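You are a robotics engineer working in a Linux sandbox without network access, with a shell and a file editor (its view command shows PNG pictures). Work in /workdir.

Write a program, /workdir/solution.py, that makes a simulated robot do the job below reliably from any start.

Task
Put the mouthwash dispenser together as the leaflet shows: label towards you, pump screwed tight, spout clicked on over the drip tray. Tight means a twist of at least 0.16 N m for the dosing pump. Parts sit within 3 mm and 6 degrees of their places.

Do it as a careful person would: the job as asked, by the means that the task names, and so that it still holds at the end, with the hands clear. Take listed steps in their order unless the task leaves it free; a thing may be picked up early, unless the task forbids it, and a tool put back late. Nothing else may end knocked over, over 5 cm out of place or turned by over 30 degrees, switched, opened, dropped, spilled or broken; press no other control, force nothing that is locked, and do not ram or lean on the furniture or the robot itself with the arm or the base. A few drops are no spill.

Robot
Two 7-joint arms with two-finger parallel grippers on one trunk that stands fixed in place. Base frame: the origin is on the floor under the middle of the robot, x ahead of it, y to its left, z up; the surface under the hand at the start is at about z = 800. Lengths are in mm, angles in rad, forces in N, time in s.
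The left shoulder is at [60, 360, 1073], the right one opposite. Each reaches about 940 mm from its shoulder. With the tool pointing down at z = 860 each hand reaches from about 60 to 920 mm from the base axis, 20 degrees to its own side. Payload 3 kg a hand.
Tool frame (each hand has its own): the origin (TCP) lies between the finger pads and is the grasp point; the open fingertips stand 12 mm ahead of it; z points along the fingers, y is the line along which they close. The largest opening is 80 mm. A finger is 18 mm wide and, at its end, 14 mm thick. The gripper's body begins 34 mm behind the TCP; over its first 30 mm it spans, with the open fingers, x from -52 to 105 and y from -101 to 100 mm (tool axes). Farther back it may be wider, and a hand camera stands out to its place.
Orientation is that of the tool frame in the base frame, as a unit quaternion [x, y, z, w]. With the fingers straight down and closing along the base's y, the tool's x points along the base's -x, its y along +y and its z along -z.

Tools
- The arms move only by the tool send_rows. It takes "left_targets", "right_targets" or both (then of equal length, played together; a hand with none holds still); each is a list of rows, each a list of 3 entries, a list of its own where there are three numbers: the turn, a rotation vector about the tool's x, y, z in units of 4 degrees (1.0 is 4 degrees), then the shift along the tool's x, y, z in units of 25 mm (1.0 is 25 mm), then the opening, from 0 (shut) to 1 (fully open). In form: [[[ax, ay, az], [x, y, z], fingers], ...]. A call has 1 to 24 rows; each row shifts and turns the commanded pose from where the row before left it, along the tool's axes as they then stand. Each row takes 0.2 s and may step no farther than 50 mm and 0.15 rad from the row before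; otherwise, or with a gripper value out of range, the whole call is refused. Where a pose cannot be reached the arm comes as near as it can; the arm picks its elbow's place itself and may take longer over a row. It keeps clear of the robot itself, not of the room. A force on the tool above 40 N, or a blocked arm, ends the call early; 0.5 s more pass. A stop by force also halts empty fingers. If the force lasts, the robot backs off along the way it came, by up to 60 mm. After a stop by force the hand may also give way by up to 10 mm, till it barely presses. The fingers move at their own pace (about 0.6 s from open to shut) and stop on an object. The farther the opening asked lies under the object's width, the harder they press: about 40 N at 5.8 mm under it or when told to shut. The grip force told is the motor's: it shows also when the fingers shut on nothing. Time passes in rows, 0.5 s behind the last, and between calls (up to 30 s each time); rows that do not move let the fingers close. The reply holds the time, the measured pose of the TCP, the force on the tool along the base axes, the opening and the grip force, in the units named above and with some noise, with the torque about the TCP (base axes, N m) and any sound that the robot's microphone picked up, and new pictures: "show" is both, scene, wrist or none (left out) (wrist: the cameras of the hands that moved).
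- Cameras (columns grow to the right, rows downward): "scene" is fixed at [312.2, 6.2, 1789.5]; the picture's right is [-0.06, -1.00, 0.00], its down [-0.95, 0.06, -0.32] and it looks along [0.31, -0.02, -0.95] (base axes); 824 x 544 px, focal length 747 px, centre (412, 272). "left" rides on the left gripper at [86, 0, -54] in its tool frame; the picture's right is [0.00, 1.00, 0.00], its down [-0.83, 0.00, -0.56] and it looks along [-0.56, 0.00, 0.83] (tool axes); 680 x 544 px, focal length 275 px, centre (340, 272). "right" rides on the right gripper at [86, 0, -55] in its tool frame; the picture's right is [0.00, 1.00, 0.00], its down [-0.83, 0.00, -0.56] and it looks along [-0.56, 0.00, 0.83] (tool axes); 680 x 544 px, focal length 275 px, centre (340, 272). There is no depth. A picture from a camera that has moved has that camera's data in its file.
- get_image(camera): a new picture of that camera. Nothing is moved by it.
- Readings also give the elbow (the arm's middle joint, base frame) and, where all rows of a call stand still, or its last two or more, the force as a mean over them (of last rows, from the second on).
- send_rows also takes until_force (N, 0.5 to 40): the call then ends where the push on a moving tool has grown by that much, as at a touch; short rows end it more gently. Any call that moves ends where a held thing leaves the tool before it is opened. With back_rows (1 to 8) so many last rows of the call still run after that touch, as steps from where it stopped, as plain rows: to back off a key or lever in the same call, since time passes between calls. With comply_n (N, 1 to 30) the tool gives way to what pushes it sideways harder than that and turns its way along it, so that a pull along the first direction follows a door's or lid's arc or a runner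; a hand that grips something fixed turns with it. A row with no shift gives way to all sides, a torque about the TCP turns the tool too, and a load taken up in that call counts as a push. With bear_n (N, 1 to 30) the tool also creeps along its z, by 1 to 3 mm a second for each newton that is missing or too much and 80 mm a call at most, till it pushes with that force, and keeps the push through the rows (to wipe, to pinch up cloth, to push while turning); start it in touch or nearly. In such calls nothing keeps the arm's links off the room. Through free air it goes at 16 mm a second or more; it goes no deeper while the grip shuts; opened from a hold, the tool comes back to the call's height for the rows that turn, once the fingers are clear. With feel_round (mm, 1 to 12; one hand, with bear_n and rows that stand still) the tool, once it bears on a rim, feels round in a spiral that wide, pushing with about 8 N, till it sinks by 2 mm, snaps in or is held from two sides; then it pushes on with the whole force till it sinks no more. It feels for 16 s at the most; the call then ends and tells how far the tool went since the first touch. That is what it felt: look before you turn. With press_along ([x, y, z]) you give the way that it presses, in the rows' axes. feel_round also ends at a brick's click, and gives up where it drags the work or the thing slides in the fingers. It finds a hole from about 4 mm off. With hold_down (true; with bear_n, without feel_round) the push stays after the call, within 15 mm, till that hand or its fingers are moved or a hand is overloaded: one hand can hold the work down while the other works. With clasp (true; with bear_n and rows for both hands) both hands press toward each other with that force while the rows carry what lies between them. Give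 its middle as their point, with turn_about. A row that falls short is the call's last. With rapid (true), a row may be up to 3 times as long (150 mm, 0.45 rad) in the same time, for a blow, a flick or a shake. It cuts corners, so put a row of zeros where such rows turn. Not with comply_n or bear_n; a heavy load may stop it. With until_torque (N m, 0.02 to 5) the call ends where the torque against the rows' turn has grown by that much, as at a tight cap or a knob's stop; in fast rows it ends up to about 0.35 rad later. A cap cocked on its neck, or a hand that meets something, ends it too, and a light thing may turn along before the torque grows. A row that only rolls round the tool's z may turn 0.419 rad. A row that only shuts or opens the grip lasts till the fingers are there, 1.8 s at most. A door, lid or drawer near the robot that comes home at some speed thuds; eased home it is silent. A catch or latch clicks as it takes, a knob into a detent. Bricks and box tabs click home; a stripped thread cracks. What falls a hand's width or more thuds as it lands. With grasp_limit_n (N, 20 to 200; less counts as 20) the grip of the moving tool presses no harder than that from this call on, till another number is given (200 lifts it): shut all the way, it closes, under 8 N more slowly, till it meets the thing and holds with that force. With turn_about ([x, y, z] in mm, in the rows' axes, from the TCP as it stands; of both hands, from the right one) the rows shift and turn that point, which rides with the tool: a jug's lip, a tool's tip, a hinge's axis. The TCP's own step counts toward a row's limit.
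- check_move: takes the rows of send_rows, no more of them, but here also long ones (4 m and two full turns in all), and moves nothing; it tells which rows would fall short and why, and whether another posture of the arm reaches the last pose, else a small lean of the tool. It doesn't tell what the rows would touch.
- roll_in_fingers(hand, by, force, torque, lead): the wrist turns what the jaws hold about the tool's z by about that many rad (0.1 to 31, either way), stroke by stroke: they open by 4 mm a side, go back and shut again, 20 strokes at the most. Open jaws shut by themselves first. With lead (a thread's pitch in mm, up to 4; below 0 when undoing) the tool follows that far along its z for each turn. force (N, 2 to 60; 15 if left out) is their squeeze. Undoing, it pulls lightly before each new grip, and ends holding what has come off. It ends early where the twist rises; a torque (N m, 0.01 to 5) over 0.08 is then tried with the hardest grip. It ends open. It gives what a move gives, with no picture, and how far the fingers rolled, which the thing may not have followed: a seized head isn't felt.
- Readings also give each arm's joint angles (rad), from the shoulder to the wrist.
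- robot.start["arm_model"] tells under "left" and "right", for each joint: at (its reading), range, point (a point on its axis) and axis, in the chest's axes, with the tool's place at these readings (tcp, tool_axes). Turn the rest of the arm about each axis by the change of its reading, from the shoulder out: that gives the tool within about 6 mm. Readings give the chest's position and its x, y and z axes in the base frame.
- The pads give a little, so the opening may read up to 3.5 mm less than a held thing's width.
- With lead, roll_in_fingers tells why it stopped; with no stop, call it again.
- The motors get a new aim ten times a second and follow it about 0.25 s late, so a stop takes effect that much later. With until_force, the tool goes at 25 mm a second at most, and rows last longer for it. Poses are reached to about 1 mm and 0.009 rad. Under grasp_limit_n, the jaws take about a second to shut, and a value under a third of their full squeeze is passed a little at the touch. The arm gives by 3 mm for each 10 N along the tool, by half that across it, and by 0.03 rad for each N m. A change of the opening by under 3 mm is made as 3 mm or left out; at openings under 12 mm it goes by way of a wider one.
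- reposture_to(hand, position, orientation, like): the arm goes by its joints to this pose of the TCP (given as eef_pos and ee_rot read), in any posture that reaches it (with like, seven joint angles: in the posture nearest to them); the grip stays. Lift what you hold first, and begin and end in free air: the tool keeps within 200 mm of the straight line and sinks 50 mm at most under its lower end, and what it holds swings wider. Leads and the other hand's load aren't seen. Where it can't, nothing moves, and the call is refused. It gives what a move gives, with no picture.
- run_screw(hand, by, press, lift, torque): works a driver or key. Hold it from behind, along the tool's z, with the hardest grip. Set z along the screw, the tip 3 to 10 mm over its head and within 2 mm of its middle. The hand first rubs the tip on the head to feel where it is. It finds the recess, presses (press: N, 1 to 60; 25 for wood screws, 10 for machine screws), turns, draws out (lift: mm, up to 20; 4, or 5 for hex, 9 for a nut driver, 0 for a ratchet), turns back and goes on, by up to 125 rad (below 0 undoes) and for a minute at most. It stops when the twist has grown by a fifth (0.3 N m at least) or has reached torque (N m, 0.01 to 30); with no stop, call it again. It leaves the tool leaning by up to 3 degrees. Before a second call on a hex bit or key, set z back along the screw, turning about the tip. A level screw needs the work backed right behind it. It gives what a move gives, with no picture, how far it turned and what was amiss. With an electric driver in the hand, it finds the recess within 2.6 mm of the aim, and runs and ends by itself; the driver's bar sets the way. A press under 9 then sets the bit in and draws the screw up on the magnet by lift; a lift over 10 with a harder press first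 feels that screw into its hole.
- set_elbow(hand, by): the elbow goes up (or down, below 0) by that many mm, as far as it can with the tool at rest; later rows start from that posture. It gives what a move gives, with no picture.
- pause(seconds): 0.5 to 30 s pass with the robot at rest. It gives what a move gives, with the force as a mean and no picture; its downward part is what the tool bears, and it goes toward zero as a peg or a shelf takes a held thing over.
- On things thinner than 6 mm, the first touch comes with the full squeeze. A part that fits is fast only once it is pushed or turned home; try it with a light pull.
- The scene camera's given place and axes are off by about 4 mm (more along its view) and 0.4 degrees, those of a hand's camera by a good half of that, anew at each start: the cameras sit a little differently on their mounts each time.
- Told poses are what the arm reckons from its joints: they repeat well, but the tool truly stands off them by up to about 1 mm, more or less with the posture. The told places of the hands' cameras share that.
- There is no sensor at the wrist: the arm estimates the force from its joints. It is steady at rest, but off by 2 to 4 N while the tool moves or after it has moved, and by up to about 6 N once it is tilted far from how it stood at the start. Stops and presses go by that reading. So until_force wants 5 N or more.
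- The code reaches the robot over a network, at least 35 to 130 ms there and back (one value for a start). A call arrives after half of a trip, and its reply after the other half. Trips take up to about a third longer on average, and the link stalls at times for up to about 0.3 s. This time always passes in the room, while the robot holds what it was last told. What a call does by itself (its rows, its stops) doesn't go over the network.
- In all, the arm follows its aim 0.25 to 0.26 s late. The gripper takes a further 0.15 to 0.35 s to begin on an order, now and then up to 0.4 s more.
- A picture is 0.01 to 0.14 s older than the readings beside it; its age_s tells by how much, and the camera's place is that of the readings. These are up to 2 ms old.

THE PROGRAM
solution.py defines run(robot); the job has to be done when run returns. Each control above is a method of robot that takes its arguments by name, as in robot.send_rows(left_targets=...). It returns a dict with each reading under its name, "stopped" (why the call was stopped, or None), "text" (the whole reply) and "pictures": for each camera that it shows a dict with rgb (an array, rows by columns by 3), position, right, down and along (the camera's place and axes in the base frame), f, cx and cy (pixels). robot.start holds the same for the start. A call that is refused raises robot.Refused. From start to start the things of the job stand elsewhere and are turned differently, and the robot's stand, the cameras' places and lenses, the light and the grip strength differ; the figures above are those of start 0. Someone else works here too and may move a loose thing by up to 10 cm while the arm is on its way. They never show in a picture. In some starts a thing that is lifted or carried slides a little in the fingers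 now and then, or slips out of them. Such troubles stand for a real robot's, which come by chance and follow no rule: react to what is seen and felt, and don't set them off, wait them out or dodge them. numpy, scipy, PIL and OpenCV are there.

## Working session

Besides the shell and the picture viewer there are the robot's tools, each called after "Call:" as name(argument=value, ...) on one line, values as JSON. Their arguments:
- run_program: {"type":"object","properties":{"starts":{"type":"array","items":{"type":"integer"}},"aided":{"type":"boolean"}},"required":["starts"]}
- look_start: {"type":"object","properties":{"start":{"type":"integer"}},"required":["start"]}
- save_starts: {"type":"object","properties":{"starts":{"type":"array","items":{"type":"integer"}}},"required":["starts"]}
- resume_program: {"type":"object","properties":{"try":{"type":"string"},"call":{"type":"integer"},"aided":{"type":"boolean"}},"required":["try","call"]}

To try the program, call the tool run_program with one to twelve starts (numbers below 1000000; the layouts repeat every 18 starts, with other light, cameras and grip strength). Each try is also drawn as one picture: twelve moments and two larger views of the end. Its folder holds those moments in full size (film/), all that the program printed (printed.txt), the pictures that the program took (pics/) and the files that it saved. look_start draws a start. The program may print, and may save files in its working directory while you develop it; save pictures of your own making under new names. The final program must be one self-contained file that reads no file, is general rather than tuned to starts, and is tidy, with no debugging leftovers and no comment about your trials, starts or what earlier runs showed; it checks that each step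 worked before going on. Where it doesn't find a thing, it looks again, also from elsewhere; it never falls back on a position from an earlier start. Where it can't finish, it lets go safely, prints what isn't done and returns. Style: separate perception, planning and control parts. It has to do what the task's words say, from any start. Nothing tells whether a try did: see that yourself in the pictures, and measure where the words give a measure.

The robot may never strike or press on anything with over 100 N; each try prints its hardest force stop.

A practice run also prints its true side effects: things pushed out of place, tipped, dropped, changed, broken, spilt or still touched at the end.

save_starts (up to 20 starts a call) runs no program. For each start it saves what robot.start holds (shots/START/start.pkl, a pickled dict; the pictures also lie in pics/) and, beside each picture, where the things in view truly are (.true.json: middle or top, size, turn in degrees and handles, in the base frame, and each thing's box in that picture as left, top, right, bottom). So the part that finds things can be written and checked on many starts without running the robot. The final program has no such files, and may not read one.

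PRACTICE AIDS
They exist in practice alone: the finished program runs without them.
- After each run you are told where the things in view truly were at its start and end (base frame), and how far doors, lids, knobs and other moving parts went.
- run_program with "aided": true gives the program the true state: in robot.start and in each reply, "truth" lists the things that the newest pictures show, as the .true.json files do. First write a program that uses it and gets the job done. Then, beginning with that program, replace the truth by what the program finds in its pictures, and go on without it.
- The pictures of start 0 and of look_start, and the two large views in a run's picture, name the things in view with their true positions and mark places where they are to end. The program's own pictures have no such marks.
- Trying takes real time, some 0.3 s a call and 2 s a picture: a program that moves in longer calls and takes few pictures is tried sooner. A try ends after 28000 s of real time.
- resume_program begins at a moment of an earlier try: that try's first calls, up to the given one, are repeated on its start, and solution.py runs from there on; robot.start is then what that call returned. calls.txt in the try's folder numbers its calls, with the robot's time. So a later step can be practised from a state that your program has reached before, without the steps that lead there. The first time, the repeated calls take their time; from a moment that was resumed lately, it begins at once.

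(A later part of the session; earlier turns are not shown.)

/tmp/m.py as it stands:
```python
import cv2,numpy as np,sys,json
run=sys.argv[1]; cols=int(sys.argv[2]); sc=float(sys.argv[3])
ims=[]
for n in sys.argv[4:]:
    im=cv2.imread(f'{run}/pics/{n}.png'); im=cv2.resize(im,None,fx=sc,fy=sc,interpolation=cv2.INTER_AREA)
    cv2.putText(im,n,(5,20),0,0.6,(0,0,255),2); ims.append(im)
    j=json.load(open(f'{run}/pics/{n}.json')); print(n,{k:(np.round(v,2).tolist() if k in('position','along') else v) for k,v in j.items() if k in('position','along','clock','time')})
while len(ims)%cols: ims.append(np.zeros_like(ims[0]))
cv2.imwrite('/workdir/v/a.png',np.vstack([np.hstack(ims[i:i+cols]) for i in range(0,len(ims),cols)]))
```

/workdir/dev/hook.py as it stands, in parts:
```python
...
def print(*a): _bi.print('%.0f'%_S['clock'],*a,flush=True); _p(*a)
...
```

Call:
run_program(starts=[132,133,134,135,136,137,138,139,140,141,142,143])

```text
start 132: the program ran to its end; ended at 695 s after 350 calls; force stops 0; side effects: none; picture: runs/036_start132/film.png
truly, at the start (base frame, mm): drip tray middle [451.0, -46.0, 819.0], turned -91.0 degrees; drip grate middle [690.0, -206.0, 820.0], turned 77.0 degrees; square mouthwash bottle middle [658.0, 37.0, 865.0], turned -32.0 degrees; dosing pump middle [565.0, -316.0, 822.0], turned 174.0 degrees; pump spout middle [681.0, -306.0, 818.0], turned 127.0 degrees; dispenser stand middle [550.0, -60.0, 830.0], turned -90.0 degrees; grey work board middle [590.0, -60.0, 857.0], turned -90.0 degrees; cleaning check card middle [580.0, -540.0, 800.0], turned -88.0 degrees; check stamp middle [750.0, -460.0, 834.0], turned -90.0 degrees
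truly, at the end (base frame, mm): drip tray middle [551.0, -95.0, 834.0], turned 180.0 degrees; drip grate middle [551.0, -95.0, 849.0], turned -91.0 degrees; square mouthwash bottle middle [551.0, -25.0, 879.0], turned -90.0 degrees; dosing pump middle [551.0, -25.0, 896.0], turned -55.0 degrees; pump spout middle [550.0, -52.0, 959.0], turned -92.0 degrees; mug middle [650.0, 470.0, 847.0], turned 0.0 degrees; cleaning check card middle [580.0, -540.0, 800.0], turned -88.0 degrees; glass cleaner spray trigger middle [813.0, 415.0, 1025.0], turned to -0.0 degrees (shut 0.0, open 20.0)
truly, parts that move: glass cleaner spray trigger turns from 0 (shut) to 20 (open) degrees: -0 at the start, -0 to -0 on the way, -0 at the end; bathroom cleaner spray trigger turns from 0 (shut) to 20 (open) degrees: -0 at the start, -0 to -0 on the way, -0 at the end; ink pad lid turns from 0 (shut) to 180 (open) degrees: 180 at the start, 180 to 180 on the way, 180 at the end
Setback: the left hand was stopped: stopped in row 4 (left hand): the held thing left the tool; the commanded pose is now the measured one.
Setback: the tray slipped out of the jaws.
Setback: the right hand was stopped: stopped in row 12 (right hand): the held thing left the tool; the commanded pose is now the measured one.
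Setback: the pump slipped out of the jaws.
Setback: the jaws missed the spout.
The dispenser is put together.

start 133: the program ran to its end; ended at 491 s after 238 calls; force stops 0; side effects: none; picture: runs/036_start133/film.png
truly, at the start (base frame, mm): drip tray middle [636.0, 155.0, 820.0], turned -176.0 degrees; drip grate middle [629.0, -224.0, 826.0], turned 69.0 degrees; square mouthwash bottle middle [841.0, 21.0, 865.0], turned 11.0 degrees; dosing pump middle [742.0, -269.0, 822.0], turned 93.0 degrees; pump spout middle [664.0, -314.0, 818.0], turned -168.0 degrees; cleaning check card middle [730.0, -540.0, 800.0], turned -88.0 degrees; dispenser stand middle [700.0, -60.0, 830.0], turned -90.0 degrees; check stamp middle [900.0, -460.0, 834.0], turned -90.0 degrees; grey work board middle [740.0, -60.0, 857.0], turned -90.0 degrees
truly, at the end (base frame, mm): drip tray middle [701.0, -96.0, 834.0], turned -180.0 degrees; drip grate middle [701.0, -96.0, 849.0], turned -90.0 degrees; square mouthwash bottle middle [701.0, -24.0, 879.0], turned -90.0 degrees; dosing pump middle [701.0, -24.0, 896.0], turned 179.0 degrees; pump spout middle [701.0, -52.0, 959.0], turned -90.0 degrees
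truly, parts that move: ink pad lid turns from 0 (shut) to 180 (open) degrees: 180 at the start, 180 to 180 on the way, 180 at the end
The dispenser is put together.

start 134: the program ran to its end; ended at 440 s after 212 calls; force stops 0; side effects: none; picture: runs/036_start134/film.png
truly, at the start (base frame, mm): drip tray middle [647.0, 129.0, 820.0], turned -122.0 degrees; drip grate middle [698.0, -142.0, 825.0], turned 15.0 degrees; square mouthwash bottle middle [752.0, 120.0, 865.0], turned -72.0 degrees; dosing pump middle [623.0, -148.0, 822.0], turned 74.0 degrees; pump spout middle [829.0, 96.0, 818.0], turned 81.0 degrees; dispenser stand middle [700.0, -10.0, 830.0], turned -90.0 degrees; grey work board middle [740.0, -10.0, 857.0], turned -90.0 degrees; cleaning check card middle [730.0, -490.0, 800.0], turned -88.0 degrees; check stamp middle [900.0, -410.0, 834.0], turned -90.0 degrees
truly, at the end (base frame, mm): drip tray middle [701.0, -46.0, 834.0], turned 180.0 degrees; drip grate middle [700.0, -47.0, 849.0], turned -91.0 degrees; square mouthwash bottle middle [700.0, 26.0, 879.0], turned -89.0 degrees; dosing pump middle [700.0, 26.0, 896.0], turned -103.0 degrees; pump spout middle [700.0, -2.0, 959.0], turned -90.0 degrees
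The dispenser is put together.

start 135: the program ran to its end; ended at 411 s after 196 calls; force stops 0; side effects: none; picture: runs/036_start135/film.png
truly, at the start (base frame, mm): drip tray middle [551.0, 195.0, 819.0], turned -16.0 degrees; drip grate middle [636.0, -97.0, 825.0], turned 94.0 degrees; square mouthwash bottle middle [771.0, 81.0, 865.0], turned 3.0 degrees; dosing pump middle [688.0, -208.0, 822.0], turned -21.0 degrees; pump spout middle [701.0, 209.0, 818.0], turned -150.0 degrees; cleaning check card middle [680.0, -440.0, 800.0], turned -88.0 degrees; check stamp middle [850.0, -360.0, 834.0], turned -90.0 degrees; dispenser stand middle [650.0, 40.0, 830.0], turned -90.0 degrees; grey work board middle [690.0, 40.0, 857.0], turned -90.0 degrees; new toilet roll middle [960.0, -270.0, 857.0], turned 0.0 degrees
truly, at the end (base frame, mm): drip tray middle [650.0, 4.0, 834.0], turned -90.0 degrees; drip grate middle [650.0, 4.0, 849.0], turned -90.0 degrees; square mouthwash bottle middle [651.0, 77.0, 879.0], turned -90.0 degrees; dosing pump middle [651.0, 77.0, 896.0], turned -180.0 degrees; pump spout middle [650.0, 49.0, 959.0], turned -91.0 degrees; cleaning check card middle [680.0, -440.0, 800.0], turned -88.0 degrees
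The dispenser is put together.

start 136: the program ran to its end; ended at 550 s after 253 calls; force stops 0; side effects: none; picture: runs/036_start136/film.png
truly, at the start (base frame, mm): drip tray middle [797.0, 264.0, 820.0], turned 107.0 degrees; drip grate middle [599.0, 87.0, 819.0], turned 65.0 degrees; square mouthwash bottle middle [829.0, 163.0, 865.0], turned 125.0 degrees; dosing pump middle [680.0, -167.0, 826.0], turned 85.0 degrees; pump spout middle [772.0, -38.0, 818.0], turned 179.0 degrees; dispenser stand middle [700.0, 90.0, 830.0], turned -90.0 degrees; cleaning check card middle [730.0, -390.0, 800.0], turned -88.0 degrees; grey work board middle [740.0, 90.0, 857.0], turned -90.0 degrees
truly, at the end (base frame, mm): drip tray middle [700.0, 55.0, 834.0], turned 90.0 degrees; drip grate middle [700.0, 55.0, 849.0], turned -90.0 degrees; square mouthwash bottle middle [700.0, 126.0, 879.0], turned -89.0 degrees; dosing pump middle [700.0, 126.0, 896.0], turned -75.0 degrees; pump spout middle [700.0, 99.0, 959.0], turned -90.0 degrees
truly, parts that move: ink pad lid turns from 0 (shut) to 180 (open) degrees: 180 at the start, 180 to 180 on the way, 180 at the end
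Setback: the tray is not where it was.
The dispenser is put together.

start 137: the program ran to its end; ended at 459 s after 230 calls; force stops 0; side effects: none; picture: runs/036_start137/film.png
truly, at the start (base frame, mm): drip tray middle [580.0, 185.0, 819.0], turned 131.0 degrees; drip grate middle [779.0, -14.0, 820.0], turned 99.0 degrees; square mouthwash bottle middle [632.0, 17.0, 865.0], turned -151.0 degrees; dosing pump middle [801.0, -89.0, 826.0], turned -137.0 degrees; pump spout middle [675.0, -280.0, 818.0], turned 124.0 degrees; mug middle [750.0, 420.0, 847.0], turned 0.0 degrees; dispenser stand middle [650.0, -110.0, 830.0], turned -90.0 degrees; glass cleaner spray trigger middle [913.0, 365.0, 1025.0], turned to -0.0 degrees (shut 0.0, open 20.0); grey work board middle [690.0, -110.0, 857.0], turned -90.0 degrees; measuring jug middle [920.0, 220.0, 872.0], turned 140.0 degrees; bathroom cleaner spray trigger middle [873.0, 485.0, 1025.0], turned to -0.0 degrees (shut 0.0, open 20.0)
truly, at the end (base frame, mm): drip tray middle [650.0, -145.0, 834.0], turned 0.0 degrees; drip grate middle [651.0, -145.0, 849.0], turned -90.0 degrees; square mouthwash bottle middle [649.0, -74.0, 879.0], turned -90.0 degrees; dosing pump middle [649.0, -74.0, 896.0], turned -179.0 degrees; pump spout middle [649.0, -102.0, 959.0], turned -90.0 degrees; mug middle [750.0, 420.0, 847.0], turned 0.0 degrees
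truly, parts that move: glass cleaner spray trigger turns from 0 (shut) to 20 (open) degrees: -0 at the start, -0 to -0 on the way, -0 at the end; bathroom cleaner spray trigger turns from 0 (shut) to 20 (open) degrees: -0 at the start, -0 to -0 on the way, -0 at the end; ink pad lid turns from 0 (shut) to 180 (open) degrees: 180 at the start, 180 to 180 on the way, 180 at the end
The dispenser is put together.

start 138: the program ran to its end; ended at 565 s after 267 calls; force stops 0; side effects: none; picture: runs/036_start138/film.png
truly, at the start (base frame, mm): drip tray middle [670.0, 53.0, 820.0], turned -71.0 degrees; drip grate middle [683.0, -408.0, 818.0], turned -79.0 degrees; square mouthwash bottle middle [673.0, -44.0, 865.0], turned 10.0 degrees; dosing pump middle [513.0, -315.0, 824.0], turned 75.0 degrees; pump spout middle [572.0, 101.0, 818.0], turned -166.0 degrees; cleaning check card middle [580.0, -590.0, 800.0], turned -88.0 degrees; check stamp middle [750.0, -510.0, 834.0], turned -90.0 degrees; dispenser stand middle [550.0, -110.0, 830.0], turned -90.0 degrees; grey work board middle [590.0, -110.0, 857.0], turned -90.0 degrees; sponge middle [620.0, 620.0, 816.0]; bathroom cleaner spray trigger middle [773.0, 485.0, 1025.0], turned to -0.0 degrees (shut 0.0, open 20.0); new toilet roll middle [860.0, -420.0, 857.0], turned 0.0 degrees; mug middle [650.0, 420.0, 847.0], turned 0.0 degrees; wall soap dispenser push pad middle [856.0, 590.0, 1062.0], slid to -0.0 (shut 0.0, open 12.0); dispenser leaflet middle [833.0, -110.0, 933.0], turned -90.0 degrees
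truly, at the end (base frame, mm): drip tray middle [550.0, -145.0, 834.0], turned -90.0 degrees; drip grate middle [550.0, -145.0, 849.0], turned -90.0 degrees; square mouthwash bottle middle [550.0, -74.0, 879.0], turned -90.0 degrees; dosing pump middle [550.0, -74.0, 896.0], turned -179.0 degrees; pump spout middle [550.0, -101.0, 959.0], turned -90.0 degrees; mug middle [650.0, 420.0, 847.0], turned 0.0 degrees; bathroom cleaner spray trigger middle [773.0, 485.0, 1025.0], turned to -0.0 degrees (shut 0.0, open 20.0); cleaning check card middle [580.0, -590.0, 800.0], turned -88.0 degrees; sponge middle [620.0, 620.0, 816.0]; glass cleaner spray trigger middle [813.0, 365.0, 1025.0], turned to -0.0 degrees (shut 0.0, open 20.0); dispenser stand middle [550.0, -110.0, 830.0], turned -90.0 degrees
truly, parts that move: bathroom cleaner spray trigger turns from 0 (shut) to 20 (open) degrees: -0 at the start, -0 to -0 on the way, -0 at the end; wall soap dispenser push pad slides from 0 (shut) to 12 (open) mm: -0 at the start, -0 to -0 on the way, -0 at the end; glass cleaner spray trigger turns from 0 (shut) to 20 (open) degrees: -0 at the start, -0 to -0 on the way, -0 at the end; ink pad lid turns from 0 (shut) to 180 (open) degrees: 180 at the start, 180 to 180 on the way, 180 at the end; second drawer unit drawer slides from 0 (shut) to 535 (open) mm: 0 at the start, 0 to 0 on the way, 0 at the end
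Setback: the right hand was stopped: stopped in row 7 (right hand): the held thing left the tool; the commanded pose is now the measured one.
Setback: the pump slipped out of the jaws.
The dispenser is put together.

start 139: the program ran to its end; ended at 507 s after 237 calls; force stops 0; side effects: none; picture: runs/036_start139/film.png
truly, at the start (base frame, mm): drip tray middle [551.0, 187.0, 819.0], turned -146.0 degrees; drip grate middle [641.0, -65.0, 820.0], turned -173.0 degrees; square mouthwash bottle middle [644.0, 115.0, 865.0], turned -119.0 degrees; dosing pump middle [454.0, -122.0, 819.0], turned 138.0 degrees; pump spout middle [694.0, -261.0, 818.0], turned -80.0 degrees; bathroom cleaner spray trigger middle [773.0, 485.0, 1025.0], turned to -0.0 degrees (shut 0.0, open 20.0); measuring jug middle [820.0, 220.0, 872.0], turned 140.0 degrees; mug middle [650.0, 420.0, 847.0], turned 0.0 degrees; glass cleaner spray middle [850.0, 365.0, 935.0], turned 0.0 degrees; dispenser stand middle [550.0, -110.0, 830.0], turned -90.0 degrees; bathroom cleaner spray middle [810.0, 485.0, 935.0], turned 0.0 degrees; grey work board middle [590.0, -110.0, 857.0], turned -90.0 degrees; wall soap dispenser push pad middle [856.0, 590.0, 1062.0], slid to -0.0 (shut 0.0, open 12.0); check stamp middle [750.0, -510.0, 834.0], turned -90.0 degrees; dispenser leaflet middle [833.0, -110.0, 933.0], turned -90.0 degrees
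truly, at the end (base frame, mm): drip tray middle [546.0, -146.0, 834.0], turned 178.0 degrees; drip grate middle [545.0, -146.0, 849.0], turned -92.0 degrees; square mouthwash bottle middle [549.0, -73.0, 879.0], turned -93.0 degrees; dosing pump middle [549.0, -73.0, 896.0], turned 19.0 degrees; pump spout middle [548.0, -101.0, 959.0], turned -92.0 degrees; mug middle [650.0, 420.0, 847.0], turned 0.0 degrees; bathroom cleaner spray trigger middle [773.0, 485.0, 1025.0], turned to -0.0 degrees (shut 0.0, open 20.0); cleaning check card middle [580.0, -590.0, 800.0], turned -88.0 degrees; sponge middle [620.0, 620.0, 816.0]; glass cleaner spray trigger middle [813.0, 365.0, 1025.0], turned to -0.0 degrees (shut 0.0, open 20.0); dispenser stand middle [548.0, -110.0, 830.0], turned -92.0 degrees
truly, parts that move: bathroom cleaner spray trigger turns from 0 (shut) to 20 (open) degrees: -0 at the start, -0 to -0 on the way, -0 at the end; wall soap dispenser push pad slides from 0 (shut) to 12 (open) mm: -0 at the start, -0 to -0 on the way, -0 at the end; glass cleaner spray trigger turns from 0 (shut) to 20 (open) degrees: -0 at the start, -0 to -0 on the way, -0 at the end
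The dispenser is put together.

start 140: the program ran to its end; ended at 912 s after 556 calls; force stops 1, the hardest at 40 N; side effects: none; picture: runs/036_start140/film.png
truly, at the start (base frame, mm): drip tray middle [761.0, 176.0, 820.0], turned -123.0 degrees; drip grate middle [793.0, 16.0, 820.0], turned 175.0 degrees; square mouthwash bottle middle [662.0, 260.0, 865.0], turned 59.0 degrees; dosing pump middle [803.0, -306.0, 819.0], turned -136.0 degrees; pump spout middle [806.0, -57.0, 818.0], turned 14.0 degrees; dispenser stand middle [700.0, -10.0, 830.0], turned -90.0 degrees; grey work board middle [740.0, -10.0, 857.0], turned -90.0 degrees
truly, at the end (base frame, mm): drip tray middle [700.0, -45.0, 834.0], turned 90.0 degrees; drip grate middle [701.0, -45.0, 849.0], turned -90.0 degrees; square mouthwash bottle middle [700.0, 26.0, 879.0], turned -90.0 degrees; dosing pump middle [700.0, 26.0, 896.0], turned -180.0 degrees; pump spout middle [604.0, -150.0, 816.0], turned -163.0 degrees; dispenser stand middle [700.0, -10.0, 830.0], turned -90.0 degrees; grey work board middle [740.0, -10.0, 857.0], turned -90.0 degrees; cleaning check card middle [730.0, -490.0, 800.0], turned -88.0 degrees; check stamp middle [900.0, -410.0, 834.0], turned -90.0 degrees; dispenser leaflet middle [983.0, -10.0, 933.0], turned -90.0 degrees; new toilet roll middle [1010.0, -320.0, 857.0], turned 0.0 degrees
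truly, parts that move: glass cleaner spray trigger turns from 0 (shut) to 20 (open) degrees: -0 at the start, -0 to -0 on the way, -0 at the end; ink pad lid turns from 0 (shut) to 180 (open) degrees: 180 at the start, 180 to 180 on the way, 180 at the end; bathroom cleaner spray trigger turns from 0 (shut) to 20 (open) degrees: -0 at the start, -0 to -0 on the way, -0 at the end
Setback: the tray is not where it was.
Setback: the spout didn't go in.
Setback: the spout didn't go in.
Setback: the left hand was stopped: stopped in row 9 (left hand): the held thing left the tool; the commanded pose is now the measured one.
Setback: the spout slipped out of the jaws.
Setback: the right hand was stopped: stopped in row 10 (right hand): the force on the tool passed its limit at 40 N (the readings are from after the stop); the commanded pose is now the measured one.
Setback: the right hand fell short by 53 mm.
Setback: the right hand has no clear way back.
Setback: the right hand has no clear way back.
Setback: the right hand has no clear way back.
Setback: the right hand has no clear way back.
Setback: the right hand has no clear way back.
Setback: the right hand has no clear way back.
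Setback: the right hand has no clear way back.
Setback: the right hand has no clear way back.
Not done: the spout is not in its place; the spout is not clicked on.

start 141: the program ran to its end; ended at 478 s after 244 calls; force stops 0; side effects: none; picture: runs/036_start141/film.png
truly, at the start (base frame, mm): drip tray middle [782.0, 114.0, 820.0], turned 73.0 degrees; drip grate middle [578.0, -134.0, 820.0], turned -86.0 degrees; square mouthwash bottle middle [779.0, 4.0, 865.0], turned 128.0 degrees; dosing pump middle [810.0, -324.0, 813.0], turned -68.0 degrees; pump spout middle [677.0, -257.0, 818.0], turned -104.0 degrees; dispenser stand middle [650.0, -10.0, 830.0], turned -90.0 degrees; cleaning check card middle [680.0, -490.0, 800.0], turned -88.0 degrees; grey work board middle [690.0, -10.0, 857.0], turned -90.0 degrees; check stamp middle [850.0, -410.0, 834.0], turned -90.0 degrees; measuring jug middle [920.0, 320.0, 872.0], turned 140.0 degrees; glass cleaner spray trigger middle [913.0, 465.0, 1025.0], turned to -0.0 degrees (shut 0.0, open 20.0); dispenser leaflet middle [933.0, -10.0, 933.0], turned -90.0 degrees; mug middle [750.0, 520.0, 847.0], turned 0.0 degrees
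truly, at the end (base frame, mm): drip tray middle [650.0, -46.0, 834.0], turned 180.0 degrees; drip grate middle [651.0, -47.0, 849.0], turned -90.0 degrees; square mouthwash bottle middle [650.0, 27.0, 879.0], turned -90.0 degrees; dosing pump middle [650.0, 27.0, 896.0], turned -59.0 degrees; pump spout middle [650.0, -1.0, 959.0], turned -91.0 degrees; cleaning check card middle [680.0, -490.0, 800.0], turned -88.0 degrees
truly, parts that move: glass cleaner spray trigger turns from 0 (shut) to 20 (open) degrees: -0 at the start, -0 to -0 on the way, -0 at the end; ink pad lid turns from 0 (shut) to 180 (open) degrees: 180 at the start, 180 to 180 on the way, 180 at the end; left cupboard door turns from 0 (shut) to 108 (open) degrees: 0 at the start, 0 to 0 on the way, 0 at the end
The dispenser is put together.

start 142: the program ran to its end; ended at 458 s after 230 calls; force stops 0; side effects: none; picture: runs/036_start142/film.png
truly, at the start (base frame, mm): drip tray middle [700.0, 170.0, 820.0], turned -93.0 degrees; drip grate middle [749.0, -248.0, 826.0], turned 50.0 degrees; square mouthwash bottle middle [789.0, 110.0, 865.0], turned 83.0 degrees; dosing pump middle [670.0, -315.0, 817.0], turned 7.0 degrees; pump spout middle [807.0, -372.0, 818.0], turned -44.0 degrees; dispenser stand middle [750.0, -110.0, 830.0], turned -90.0 degrees; grey work board middle [790.0, -110.0, 857.0], turned -90.0 degrees; mug middle [850.0, 420.0, 847.0], turned 0.0 degrees; glass cleaner spray trigger middle [1013.0, 365.0, 1025.0], turned to -0.0 degrees (shut 0.0, open 20.0); measuring jug middle [1020.0, 220.0, 872.0], turned 140.0 degrees
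truly, at the end (base frame, mm): drip tray middle [750.0, -146.0, 834.0], turned 0.0 degrees; drip grate middle [750.0, -146.0, 849.0], turned -90.0 degrees; square mouthwash bottle middle [751.0, -74.0, 879.0], turned -90.0 degrees; dosing pump middle [751.0, -74.0, 896.0], turned -106.0 degrees; pump spout middle [751.0, -102.0, 959.0], turned -90.0 degrees
truly, parts that move: glass cleaner spray trigger turns from 0 (shut) to 20 (open) degrees: -0 at the start, -0 to -0 on the way, -0 at the end; bathroom cleaner spray trigger turns from 0 (shut) to 20 (open) degrees: -0 at the start, -0 to -0 on the way, -0 at the end
The dispenser is put together.

start 143: the program ran to its end; ended at 467 s after 237 calls; force stops 0; side effects: none; picture: runs/036_start143/film.png
truly, at the start (base frame, mm): drip tray middle [545.0, 142.0, 818.0], turned -33.0 degrees; drip grate middle [557.0, -35.0, 820.0], turned -104.0 degrees; square mouthwash bottle middle [673.0, 319.0, 865.0], turned 18.0 degrees; dosing pump middle [740.0, 198.0, 822.0], turned 156.0 degrees; pump spout middle [793.0, 6.0, 818.0], turned -105.0 degrees; cleaning check card middle [680.0, -390.0, 800.0], turned -88.0 degrees; dispenser stand middle [650.0, 90.0, 830.0], turned -90.0 degrees; check stamp middle [850.0, -310.0, 834.0], turned -90.0 degrees; grey work board middle [690.0, 90.0, 857.0], turned -90.0 degrees; new toilet roll middle [960.0, -220.0, 857.0], turned 0.0 degrees
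truly, at the end (base frame, mm): drip tray middle [650.0, 54.0, 834.0], turned 90.0 degrees; drip grate middle [650.0, 54.0, 849.0], turned -90.0 degrees; square mouthwash bottle middle [651.0, 126.0, 879.0], turned -90.0 degrees; dosing pump middle [651.0, 126.0, 896.0], turned -180.0 degrees; pump spout middle [650.0, 98.0, 959.0], turned -91.0 degrees; cleaning check card middle [680.0, -390.0, 800.0], turned -88.0 degrees
The dispenser is put together.
```

View /workdir/runs/036_start140/film.png

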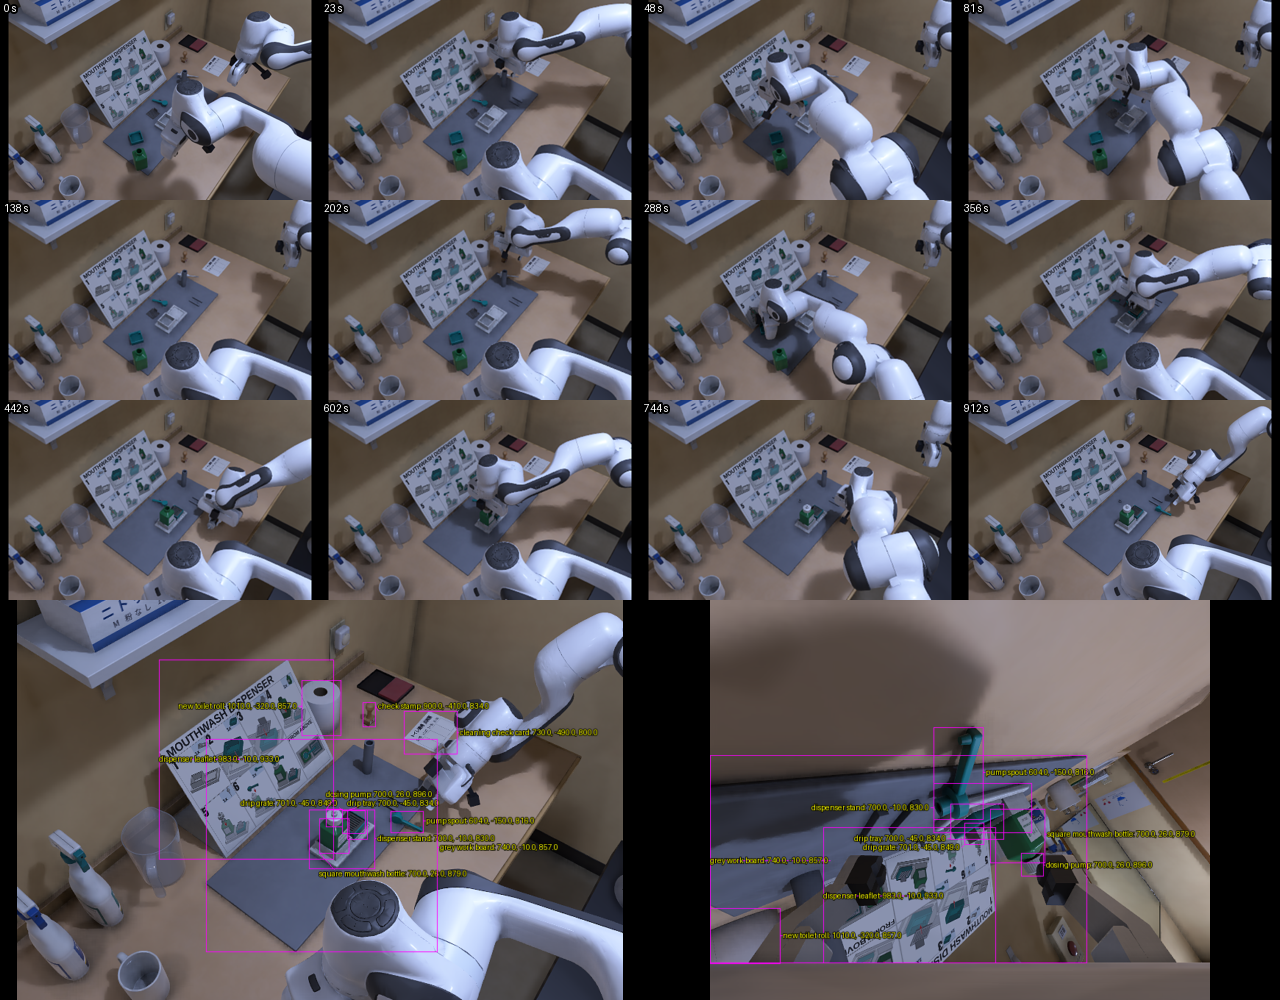

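```bash
cd /workdir; cp solution.py /tmp/solution_final_036.py; ls runs/036_start140/pics | grep png | sort -n | tr '\n' ' '; echo; grep -n -E "roll|repos" runs/036_start140/calls.txt; awk 'NR>=215' runs/036_start140/calls.txt | awk '{printf "%s:%s:%s ", $1,$2,substr($4,1,2)}'
```

```text
000_left.png 000_right.png 000_scene.png 007_right.png 012_right.png 017_right.png 021_right.png 029_left.png 034_left.png 039_left.png 043_left.png 050_left.png 054_left.png 059_left.png 065_left.png 070_left.png 074_left.png 079_left.png 086_right.png 091_right.png 095_right.png 100_right.png 105_right.png 109_right.png 114_right.png 122_left.png 124_left.png 131_left.png 135_left.png 139_left.png 143_left.png 145_left.png 153_left.png 157_left.png 162_left.png 169_left.png 175_right.png 177_right.png 185_right.png 189_right.png 197_right.png 202_left.png 204_left.png 212_left.png 216_left.png 219_left.png 226_left.png 232_right.png 234_right.png 241_right.png 245_right.png 250_right.png 255_left.png 257_left.png 265_left.png 268_left.png 272_left.png 278_left.png 280_left.png 284_left.png 292_left.png 299_right.png 308_right.png 311_right.png 313_right.png 320_right.png 324_right.png 329_right.png 334_left.png 336_left.png 343_left.png 347_left.png 351_left.png 363_left.png 366_left.png 388_left.png 392_left.png 396_left.png 402_right.png 404_right.png 411_right.png 414_right.png 416_right.png 421_right.png 437_right.png 
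260:260 524.3 s reposture_to
268:268 601.5 s roll_in_fingers
215:447.4:se 216:449.4:se 217:450.2:se 218:451.5:ch 219:454.7:se 220:454.8:ch 221:459.4:se 222:460.2:se 223:462.2:se 224:463.0:se 225:464.2:se 226:465.2:se 227:466.2:se 228:468.4:se 229:470.1:se 230:471.5:se 231:472.3:se 232:472.7:ch 233:477.5:se 234:478.3:se 235:481.7:se 236:482.8:se 237:483.8:se 238:484.6:se 239:486.2:se 240:487.2:se 241:488.2:se 242:491.7:se 243:492.5:se 244:496.6:se 245:497.5:se 246:500.4:se 247:501.4:se 248:502.4:se 249:503.2:se 250:505.5:se 251:506.5:se 252:507.5:se 253:511.5:se 254:512.9:se 255:514.1:se 256:516.1:se 257:516.9:se 258:518.5:ch 259:522.2:se 260:524.3:re 261:524.5:ch 262:529.5:se 263:530.3:se 264:532.9:se 265:533.9:se 266:534.9:se 267:537.1:se 268:601.5:ro 269:602.5:se 270:604.3:se 271:605.1:se 272:608.6:ch 273:613.4:se 274:614.2:se 275:616.9:se 276:617.7:se 277:619.7:se 278:620.8:se 279:621.8:se 280:623.8:se 281:625.0:se 282:626.4:se 283:627.2:se 284:630.4:ch 285:635.6:se 286:636.4:se 287:637.7:se 288:639.4:se 289:640.6:se 290:642.4:se 291:643.2:se 292:644.0:ch 293:647.2:se 294:647.3:ch 295:651.7:se 296:652.5:se 297:654.4:se 298:655.2:se 299:656.6:se 300:657.6:se 301:658.6:se 302:660.6:se 303:661.8:se 304:663.2:se 305:664.0:se 306:664.5:ch 307:669.7:se 308:670.5:se 309:674.8:se 310:675.9:se 311:676.9:se 312:677.6:se 313:679.7:se 314:680.7:se 315:681.7:se 316:683.8:se 317:685.0:se 318:702.2:se 319:703.2:se 320:704.5:se 321:705.7:se 322:706.9:se 323:707.7:se 324:708.8:ch 325:709.8:se 326:710.6:se 327:712.5:se 328:713.5:se 329:714.5:se 330:716.6:se 331:717.8:se 332:735.0:se 333:736.2:se 334:737.5:se 335:738.7:se 336:739.9:se 337:741.7:se 338:741.8:ch 339:744.3:se 340:745.1:se 341:746.3:se 342:748.0:se 343:749.6:se 344:749.8:ch 345:755.2:se 346:756.0:se 347:756.8:se 348:757.7:se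 349:757.8:ch 350:760.8:se 351:761.6:se 352:762.5:se 353:762.7:ch 354:766.1:se 355:766.9:se 356:797.0:ch 357:801.4:se 358:801.5:ch 359:804.9:se 360:805.7:se 361:808.1:se 362:808.9:se 363:810.2:se 364:811.2:se 365:812.2:se 366:814.2:se 367:815.4:se 368:816.8:se 369:817.6:se 370:822.6:ch 371:827.2:se 372:828.0:se 373:833.0:se 374:833.9:se 375:839.0:ch 376:844.5:se 377:846.9:se 378:847.7:se 379:852.5:ch 380:852.6:ch 381:852.7:ch 382:852.9:ch 383:853.0:ch 384:853.0:ch 385:853.2:ch 386:853.3:ch 387:853.4:ch 388:853.5:ch 389:853.6:ch 390:853.7:ch 391:853.9:ch 392:854.0:ch 393:854.1:ch 394:854.9:se 395:858.3:ch 396:858.4:ch 397:858.5:ch 398:858.6:ch 399:858.7:ch 400:858.8:ch 401:859.0:ch 402:859.0:ch 403:859.1:ch 404:859.3:ch 405:859.4:ch 406:859.5:ch 407:859.6:ch 408:859.7:ch 409:859.8:ch 410:860.8:se 411:861.0:ch 412:861.1:ch 413:861.2:ch 414:861.3:ch 415:861.4:ch 416:861.5:ch 417:866.9:se 418:868.5:se 419:869.5:se 420:870.5:se 421:872.6:se 422:874.2:se 423:874.4:ch 424:874.5:ch 425:874.6:ch 426:875.4:se 427:875.5:ch 428:875.6:ch 429:875.7:ch 430:876.5:se 431:876.7:ch 432:876.8:ch 433:876.9:ch 434:877.7:se 435:877.8:ch 436:877.9:ch 437:878.0:ch 438:878.8:se 439:878.9:ch 440:879.0:ch 441:879.1:ch 442:879.9:se 443:880.1:ch 444:880.2:ch 445:880.3:ch 446:881.2:se 447:881.3:ch 448:881.4:ch 449:881.5:ch 450:882.3:se 451:882.4:ch 452:882.5:ch 453:882.6:ch 454:883.5:se 455:883.6:ch 456:883.7:ch 457:883.8:ch 458:884.6:se 459:884.7:ch 460:884.8:ch 461:884.9:ch 462:885.7:se 463:885.9:ch 464:885.9:ch 465:886.0:ch 466:886.8:se 467:887.0:ch 468:887.1:ch 469:887.2:ch 470:888.0:se 471:888.1:ch 472:888.2:ch 473:888.3:ch 474:889.2:se 475:889.3:ch 476:889.4:ch 477:889.5:ch 478:890.3:se 479:890.4:ch 480:890.5:ch 481:890.6:ch 482:891.4:se 483:891.5:ch 484:891.6:ch 485:891.7:ch 486:892.5:se 487:892.7:ch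 488:892.8:ch 489:892.8:ch 490:893.6:se 491:893.8:ch 492:893.9:ch 493:894.0:ch 494:894.8:se 495:894.9:ch 496:895.0:ch 497:895.1:ch 498:895.9:se 499:896.0:ch 500:896.1:ch 501:896.2:ch 502:897.1:se 503:897.2:ch 504:897.3:ch 505:897.4:ch 506:898.2:se 507:898.4:ch 508:898.5:ch 509:898.6:ch 510:899.4:se 511:899.5:ch 512:899.6:ch 513:899.7:ch 514:900.5:se 515:900.7:ch 516:900.8:ch 517:900.9:ch 518:901.7:se 519:901.8:ch 520:901.9:ch 521:902.0:ch 522:902.8:se 523:903.0:ch 524:903.1:ch 525:903.2:ch 526:904.1:se 527:904.2:ch 528:904.3:ch 529:904.4:ch 530:905.2:se 531:905.3:ch 532:905.5:ch 533:905.5:ch 534:906.4:se 535:906.5:ch 536:906.6:ch 537:906.7:ch 538:907.5:se 539:907.7:ch 540:907.8:ch 541:907.9:ch 542:908.7:se 543:908.8:ch 544:908.9:ch 545:909.0:ch 546:909.8:se 547:910.0:ch 548:910.0:ch 549:910.1:ch 550:910.9:se 551:911.1:ch 552:911.2:ch 553:911.3:ch 554:911.5:ch 555:911.5:ch 556:911.6:ch 
```

```bash
cd /workdir; python /tmp/m.py runs/036_start140 4 0.56 313_right 320_right 324_right 329_right 334_left 336_left 343_left 347_left 351_left 363_left 366_left 388_left 396_left 402_right 404_right 411_right 414_right 416_right 421_right 437_right
```

```text
313_right {'position': [689.0, -51.8, 905.9], 'along': [0.65, -0.08, -0.76]}
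320_right {'position': [691.3, -52.6, 895.0], 'along': [0.64, -0.08, -0.76]}
324_right {'position': [414.2, -88.0, 883.4], 'along': [0.6, -0.23, -0.77]}
329_right {'position': [408.4, -84.2, 927.5], 'along': [0.6, -0.23, -0.76]}
334_left {'position': [425.1, -117.9, 946.6], 'along': [0.48, -0.0, -0.88]}
336_left {'position': [420.7, -116.1, 906.1], 'along': [0.48, -0.02, -0.87]}
343_left {'position': [421.1, -115.7, 895.7], 'along': [0.47, -0.02, -0.88]}
347_left {'position': [700.8, 111.1, 1038.4], 'along': [0.0, -0.58, -0.81]}
351_left {'position': [700.9, 113.6, 1035.9], 'along': [-0.01, -0.58, -0.81]}
363_left {'position': [702.4, 113.2, 1035.4], 'along': [-0.01, -0.58, -0.81]}
366_left {'position': [702.2, 112.7, 1037.1], 'along': [-0.02, -0.58, -0.82]}
388_left {'position': [511.2, -151.9, 1006.8], 'along': [0.17, 0.37, -0.91]}
396_left {'position': [513.0, -55.2, 997.6], 'along': [0.1, -0.55, -0.83]}
402_right {'position': [500.9, -198.3, 948.8], 'along': [0.06, 0.46, -0.89]}
404_right {'position': [503.2, -202.8, 909.4], 'along': [0.06, 0.46, -0.89]}
411_right {'position': [504.9, -206.6, 897.8], 'along': [0.05, 0.46, -0.89]}
414_right {'position': [610.5, -104.6, 906.7], 'along': [-0.39, -0.2, -0.9]}
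416_right {'position': [531.0, -108.3, 927.4], 'along': [0.47, -0.11, -0.87]}
421_right {'position': [522.4, -215.7, 952.2], 'along': [0.66, 0.71, -0.23]}
437_right {'position': [522.4, -215.7, 952.2], 'along': [0.66, 0.71, -0.23]}
```

View /workdir/v/a.png

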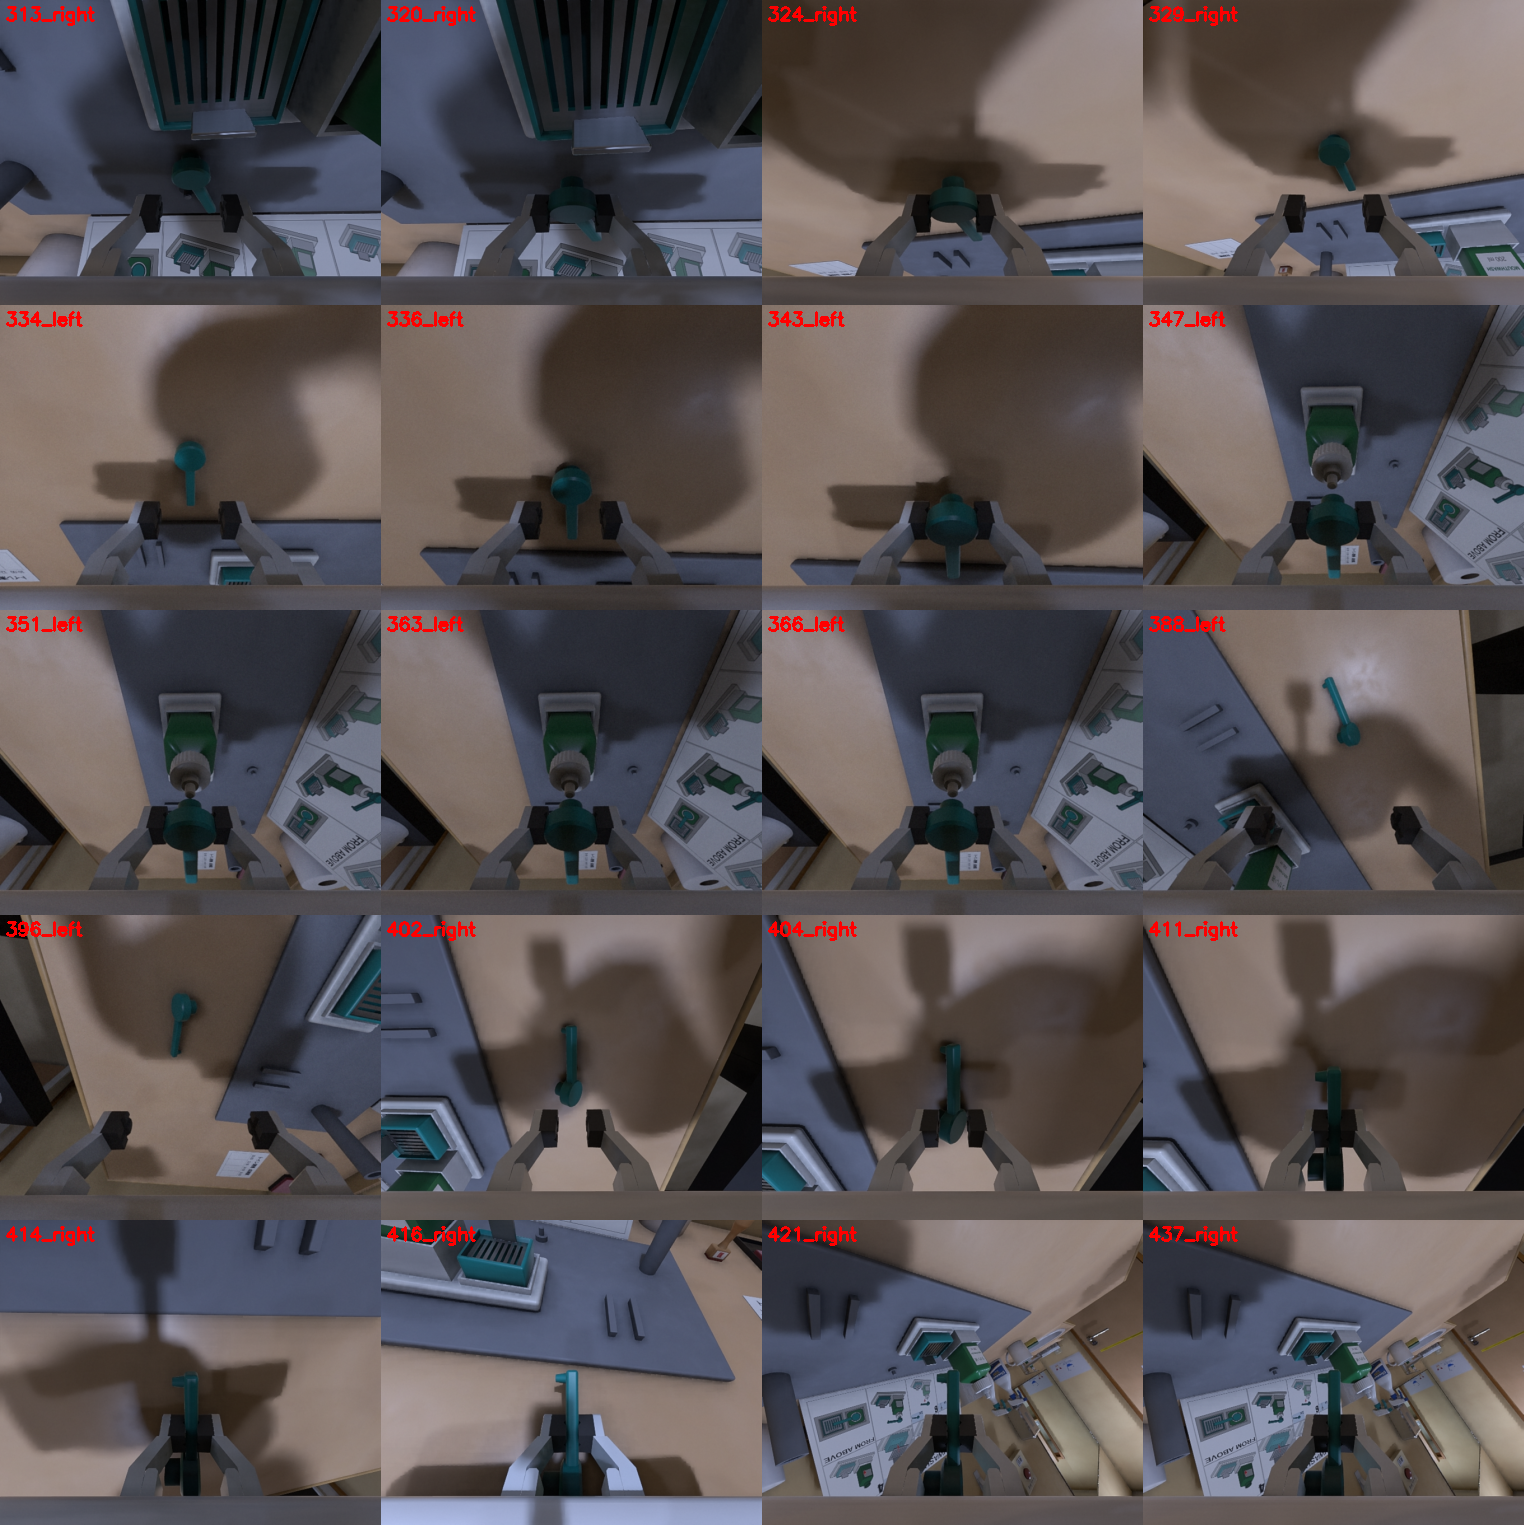

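```bash
cd /workdir; cat > solution.py <<'E'
def run(robot):
    print(robot.start["text"])
E
```

```text
(no output)
```

Call:
resume_program(try="036_start140", call=317)

```text
start 140: the program ran to its end; ended at 685 s after 0 calls; force stops 0; side effects: gd head is still touched; picture: runs/037_start140/film.png
truly, at the start (base frame, mm): drip tray middle [761.0, 176.0, 820.0], turned -123.0 degrees; drip grate middle [793.0, 16.0, 820.0], turned 175.0 degrees; square mouthwash bottle middle [662.0, 260.0, 865.0], turned 59.0 degrees; dosing pump middle [803.0, -306.0, 819.0], turned -136.0 degrees; pump spout middle [806.0, -57.0, 818.0], turned 14.0 degrees; dispenser stand middle [700.0, -10.0, 830.0], turned -90.0 degrees; grey work board middle [740.0, -10.0, 857.0], turned -90.0 degrees
truly, at the end (base frame, mm): drip tray middle [700.0, -45.0, 834.0], turned 90.0 degrees; drip grate middle [701.0, -45.0, 849.0], turned -90.0 degrees; square mouthwash bottle middle [700.0, 26.0, 879.0], turned -91.0 degrees; dosing pump middle [700.0, 26.0, 896.0], turned 179.0 degrees; pump spout middle [700.0, 2.0, 970.0], turned -90.0 degrees; dispenser stand middle [700.0, -10.0, 830.0], turned -90.0 degrees; grey work board middle [740.0, -10.0, 857.0], turned -90.0 degrees; dispenser leaflet middle [983.0, -10.0, 933.0], turned -90.0 degrees; measuring jug middle [970.0, 320.0, 872.0], turned 140.0 degrees
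truly, parts that move: glass cleaner spray trigger turns from 0 (shut) to 20 (open) degrees: -0 at the start, -0 to -0 on the way, -0 at the end; ink pad lid turns from 0 (shut) to 180 (open) degrees: 180 at the start, 180 to 180 on the way, 180 at the end; bathroom cleaner spray trigger turns from 0 (shut) to 20 (open) degrees: -0 at the start, -0 to -0 on the way, -0 at the end
clock: 685.0
left_eef_pos: [700.7, 27.3, 971.3]
left_ee_rot: [0.714, 0.7, -0.011, 0.009]
left_ft_force: [-0.4, 0.2, 0.8]
left_moment: [-0.08, -0.07, 0.09]
left_gripper_width: 29.2
left_grip_force: 37.1
left_joint angles: [-0.003, 0.737, 0.654, 1.403, -0.438, 1.141, -0.89]
left_elbow: [321.1, 311.0, 1263.0]
right_eef_pos: [389.4, -396.6, 1099.8]
right_ee_rot: [-0.26, 0.965, 0.003, 0.001]
right_ft_force: [-0.5, 0.4, -0.3]
right_moment: [-0.03, -0.2, 0.02]
right_gripper_width: 38.6
right_grip_force: 0.1
right_joint angles: [0.436, -0.805, -0.466, 2.634, -0.339, 1.269, -0.323]
right_elbow: [-84.0, -468.1, 1344.8]
left joints allow a turn about the tool's z of: [2.967, -3.142]
chest position: [-0.0, 0.0, 1073.1]
chest axes: [[1.0, 0.0, 0.0], [0.0, 1.0, 0.0], [0.0, 0.0, 1.0]]
stopped in row 3 (left hand): the force on the tool changed by as much as was asked; the commanded pose now lies on the row's line, as far along as the tool got
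```

Call:
resume_program(try="036_start140", call=377)

```text
start 140: the program ran to its end; ended at 846 s after 0 calls; force stops 1, the hardest at 40 N; side effects: none; picture: runs/038_start140/film.png
truly, at the start (base frame, mm): drip tray middle [761.0, 176.0, 820.0], turned -123.0 degrees; drip grate middle [793.0, 16.0, 820.0], turned 175.0 degrees; square mouthwash bottle middle [662.0, 260.0, 865.0], turned 59.0 degrees; dosing pump middle [803.0, -306.0, 819.0], turned -136.0 degrees; pump spout middle [806.0, -57.0, 818.0], turned 14.0 degrees; dispenser stand middle [700.0, -10.0, 830.0], turned -90.0 degrees; grey work board middle [740.0, -10.0, 857.0], turned -90.0 degrees
truly, at the end (base frame, mm): drip tray middle [700.0, -45.0, 834.0], turned 90.0 degrees; drip grate middle [701.0, -45.0, 849.0], turned -90.0 degrees; square mouthwash bottle middle [700.0, 26.0, 879.0], turned -90.0 degrees; dosing pump middle [700.0, 26.0, 896.0], turned -179.0 degrees; pump spout middle [525.0, -188.0, 809.0], turned -86.0 degrees; dispenser stand middle [700.0, -10.0, 830.0], turned -90.0 degrees; grey work board middle [740.0, -10.0, 857.0], turned -90.0 degrees; cleaning check card middle [730.0, -490.0, 800.0], turned -88.0 degrees; dispenser leaflet middle [983.0, -10.0, 933.0], turned -90.0 degrees; check stamp middle [900.0, -410.0, 834.0], turned -90.0 degrees; new toilet roll middle [1010.0, -320.0, 857.0], turned 0.0 degrees
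clock: 846.2
left_eef_pos: [390.3, 395.7, 1102.9]
left_ee_rot: [0.258, 0.966, 0.001, -0.001]
left_ft_force: [-0.5, 1.8, 0.3]
left_moment: [-0.27, -0.13, 0.09]
left_gripper_width: 79.6
left_grip_force: 0.0
left_joint angles: [-0.298, -0.724, 0.166, 2.637, 0.112, 1.225, -0.733]
left_elbow: [-77.9, 303.0, 1364.0]
right_eef_pos: [608.2, -156.5, 960.9]
right_ee_rot: [-0.27, 0.883, 0.293, 0.249]
right_ft_force: [-0.3, -0.9, -1.0]
right_moment: [0.03, -0.19, -0.03]
right_gripper_width: 0.0
right_grip_force: 0.1
right_joint angles: [-0.508, 0.651, 0.691, 1.784, -2.525, -0.562, 2.066]
right_elbow: [297.0, -432.1, 1285.8]
right hand out of reach, approached as far as the arm can: row 8 (row 8: joint 6, 7 at its end (1 is at the shoulder); short by 4.0 mm and 0.122 rad)
right joints allow a turn about the tool's z of: [0.0, -5.934]
chest position: [-0.0, 0.0, 1073.1]
chest axes: [[1.0, 0.0, 0.0], [0.0, 1.0, 0.0], [0.0, 0.0, 1.0]]
stops so far: 1, the hardest at 40 N
```

```bash
cd /workdir; cat > solution.py <<'E'
import numpy as np
from scipy.spatial.transform import Rotation as R
def run(robot):
    def show(r,tag):
        print(tag,r['clock'],r['left_eef_pos'],r['left_ft_force'],r.get('heard'),r['text'].split('chest axes')[-1][58:400].replace('\n',' | '))
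    r=robot.start; M=R.from_quat(r['left_ee_rot']).as_matrix(); down=(M.T@[0,0,-1.]).tolist()
    def go(r,p,**k):
        d=M.T@(np.array(p)-r['left_eef_pos'])/25
        return robot.send_rows(left_targets=[[[0,0,0],d.tolist(),0]]+[[[0,0,0],[0,0,0],0]]*2,**k)
    p0=np.array(r['left_eef_pos'])
    for w,off in ((4,0),(6,0),(8,0),(6,-5.5),(4,-5.5),(6,1.5),(8,1.5)):
        r=go(r,[*r['left_eef_pos'][:2],p0[2]+4]); r=go(r,p0+[0,off,4]); r=go(r,p0+[0,off,-1],until_force=6)
        r=robot.send_rows(left_targets=[[[0,0,0],[0,0,0],0]]*2,bear_n=8,feel_round=w,press_along=down); show(r,f'width {w} off {off}')
E
```

```text
(no output)
```

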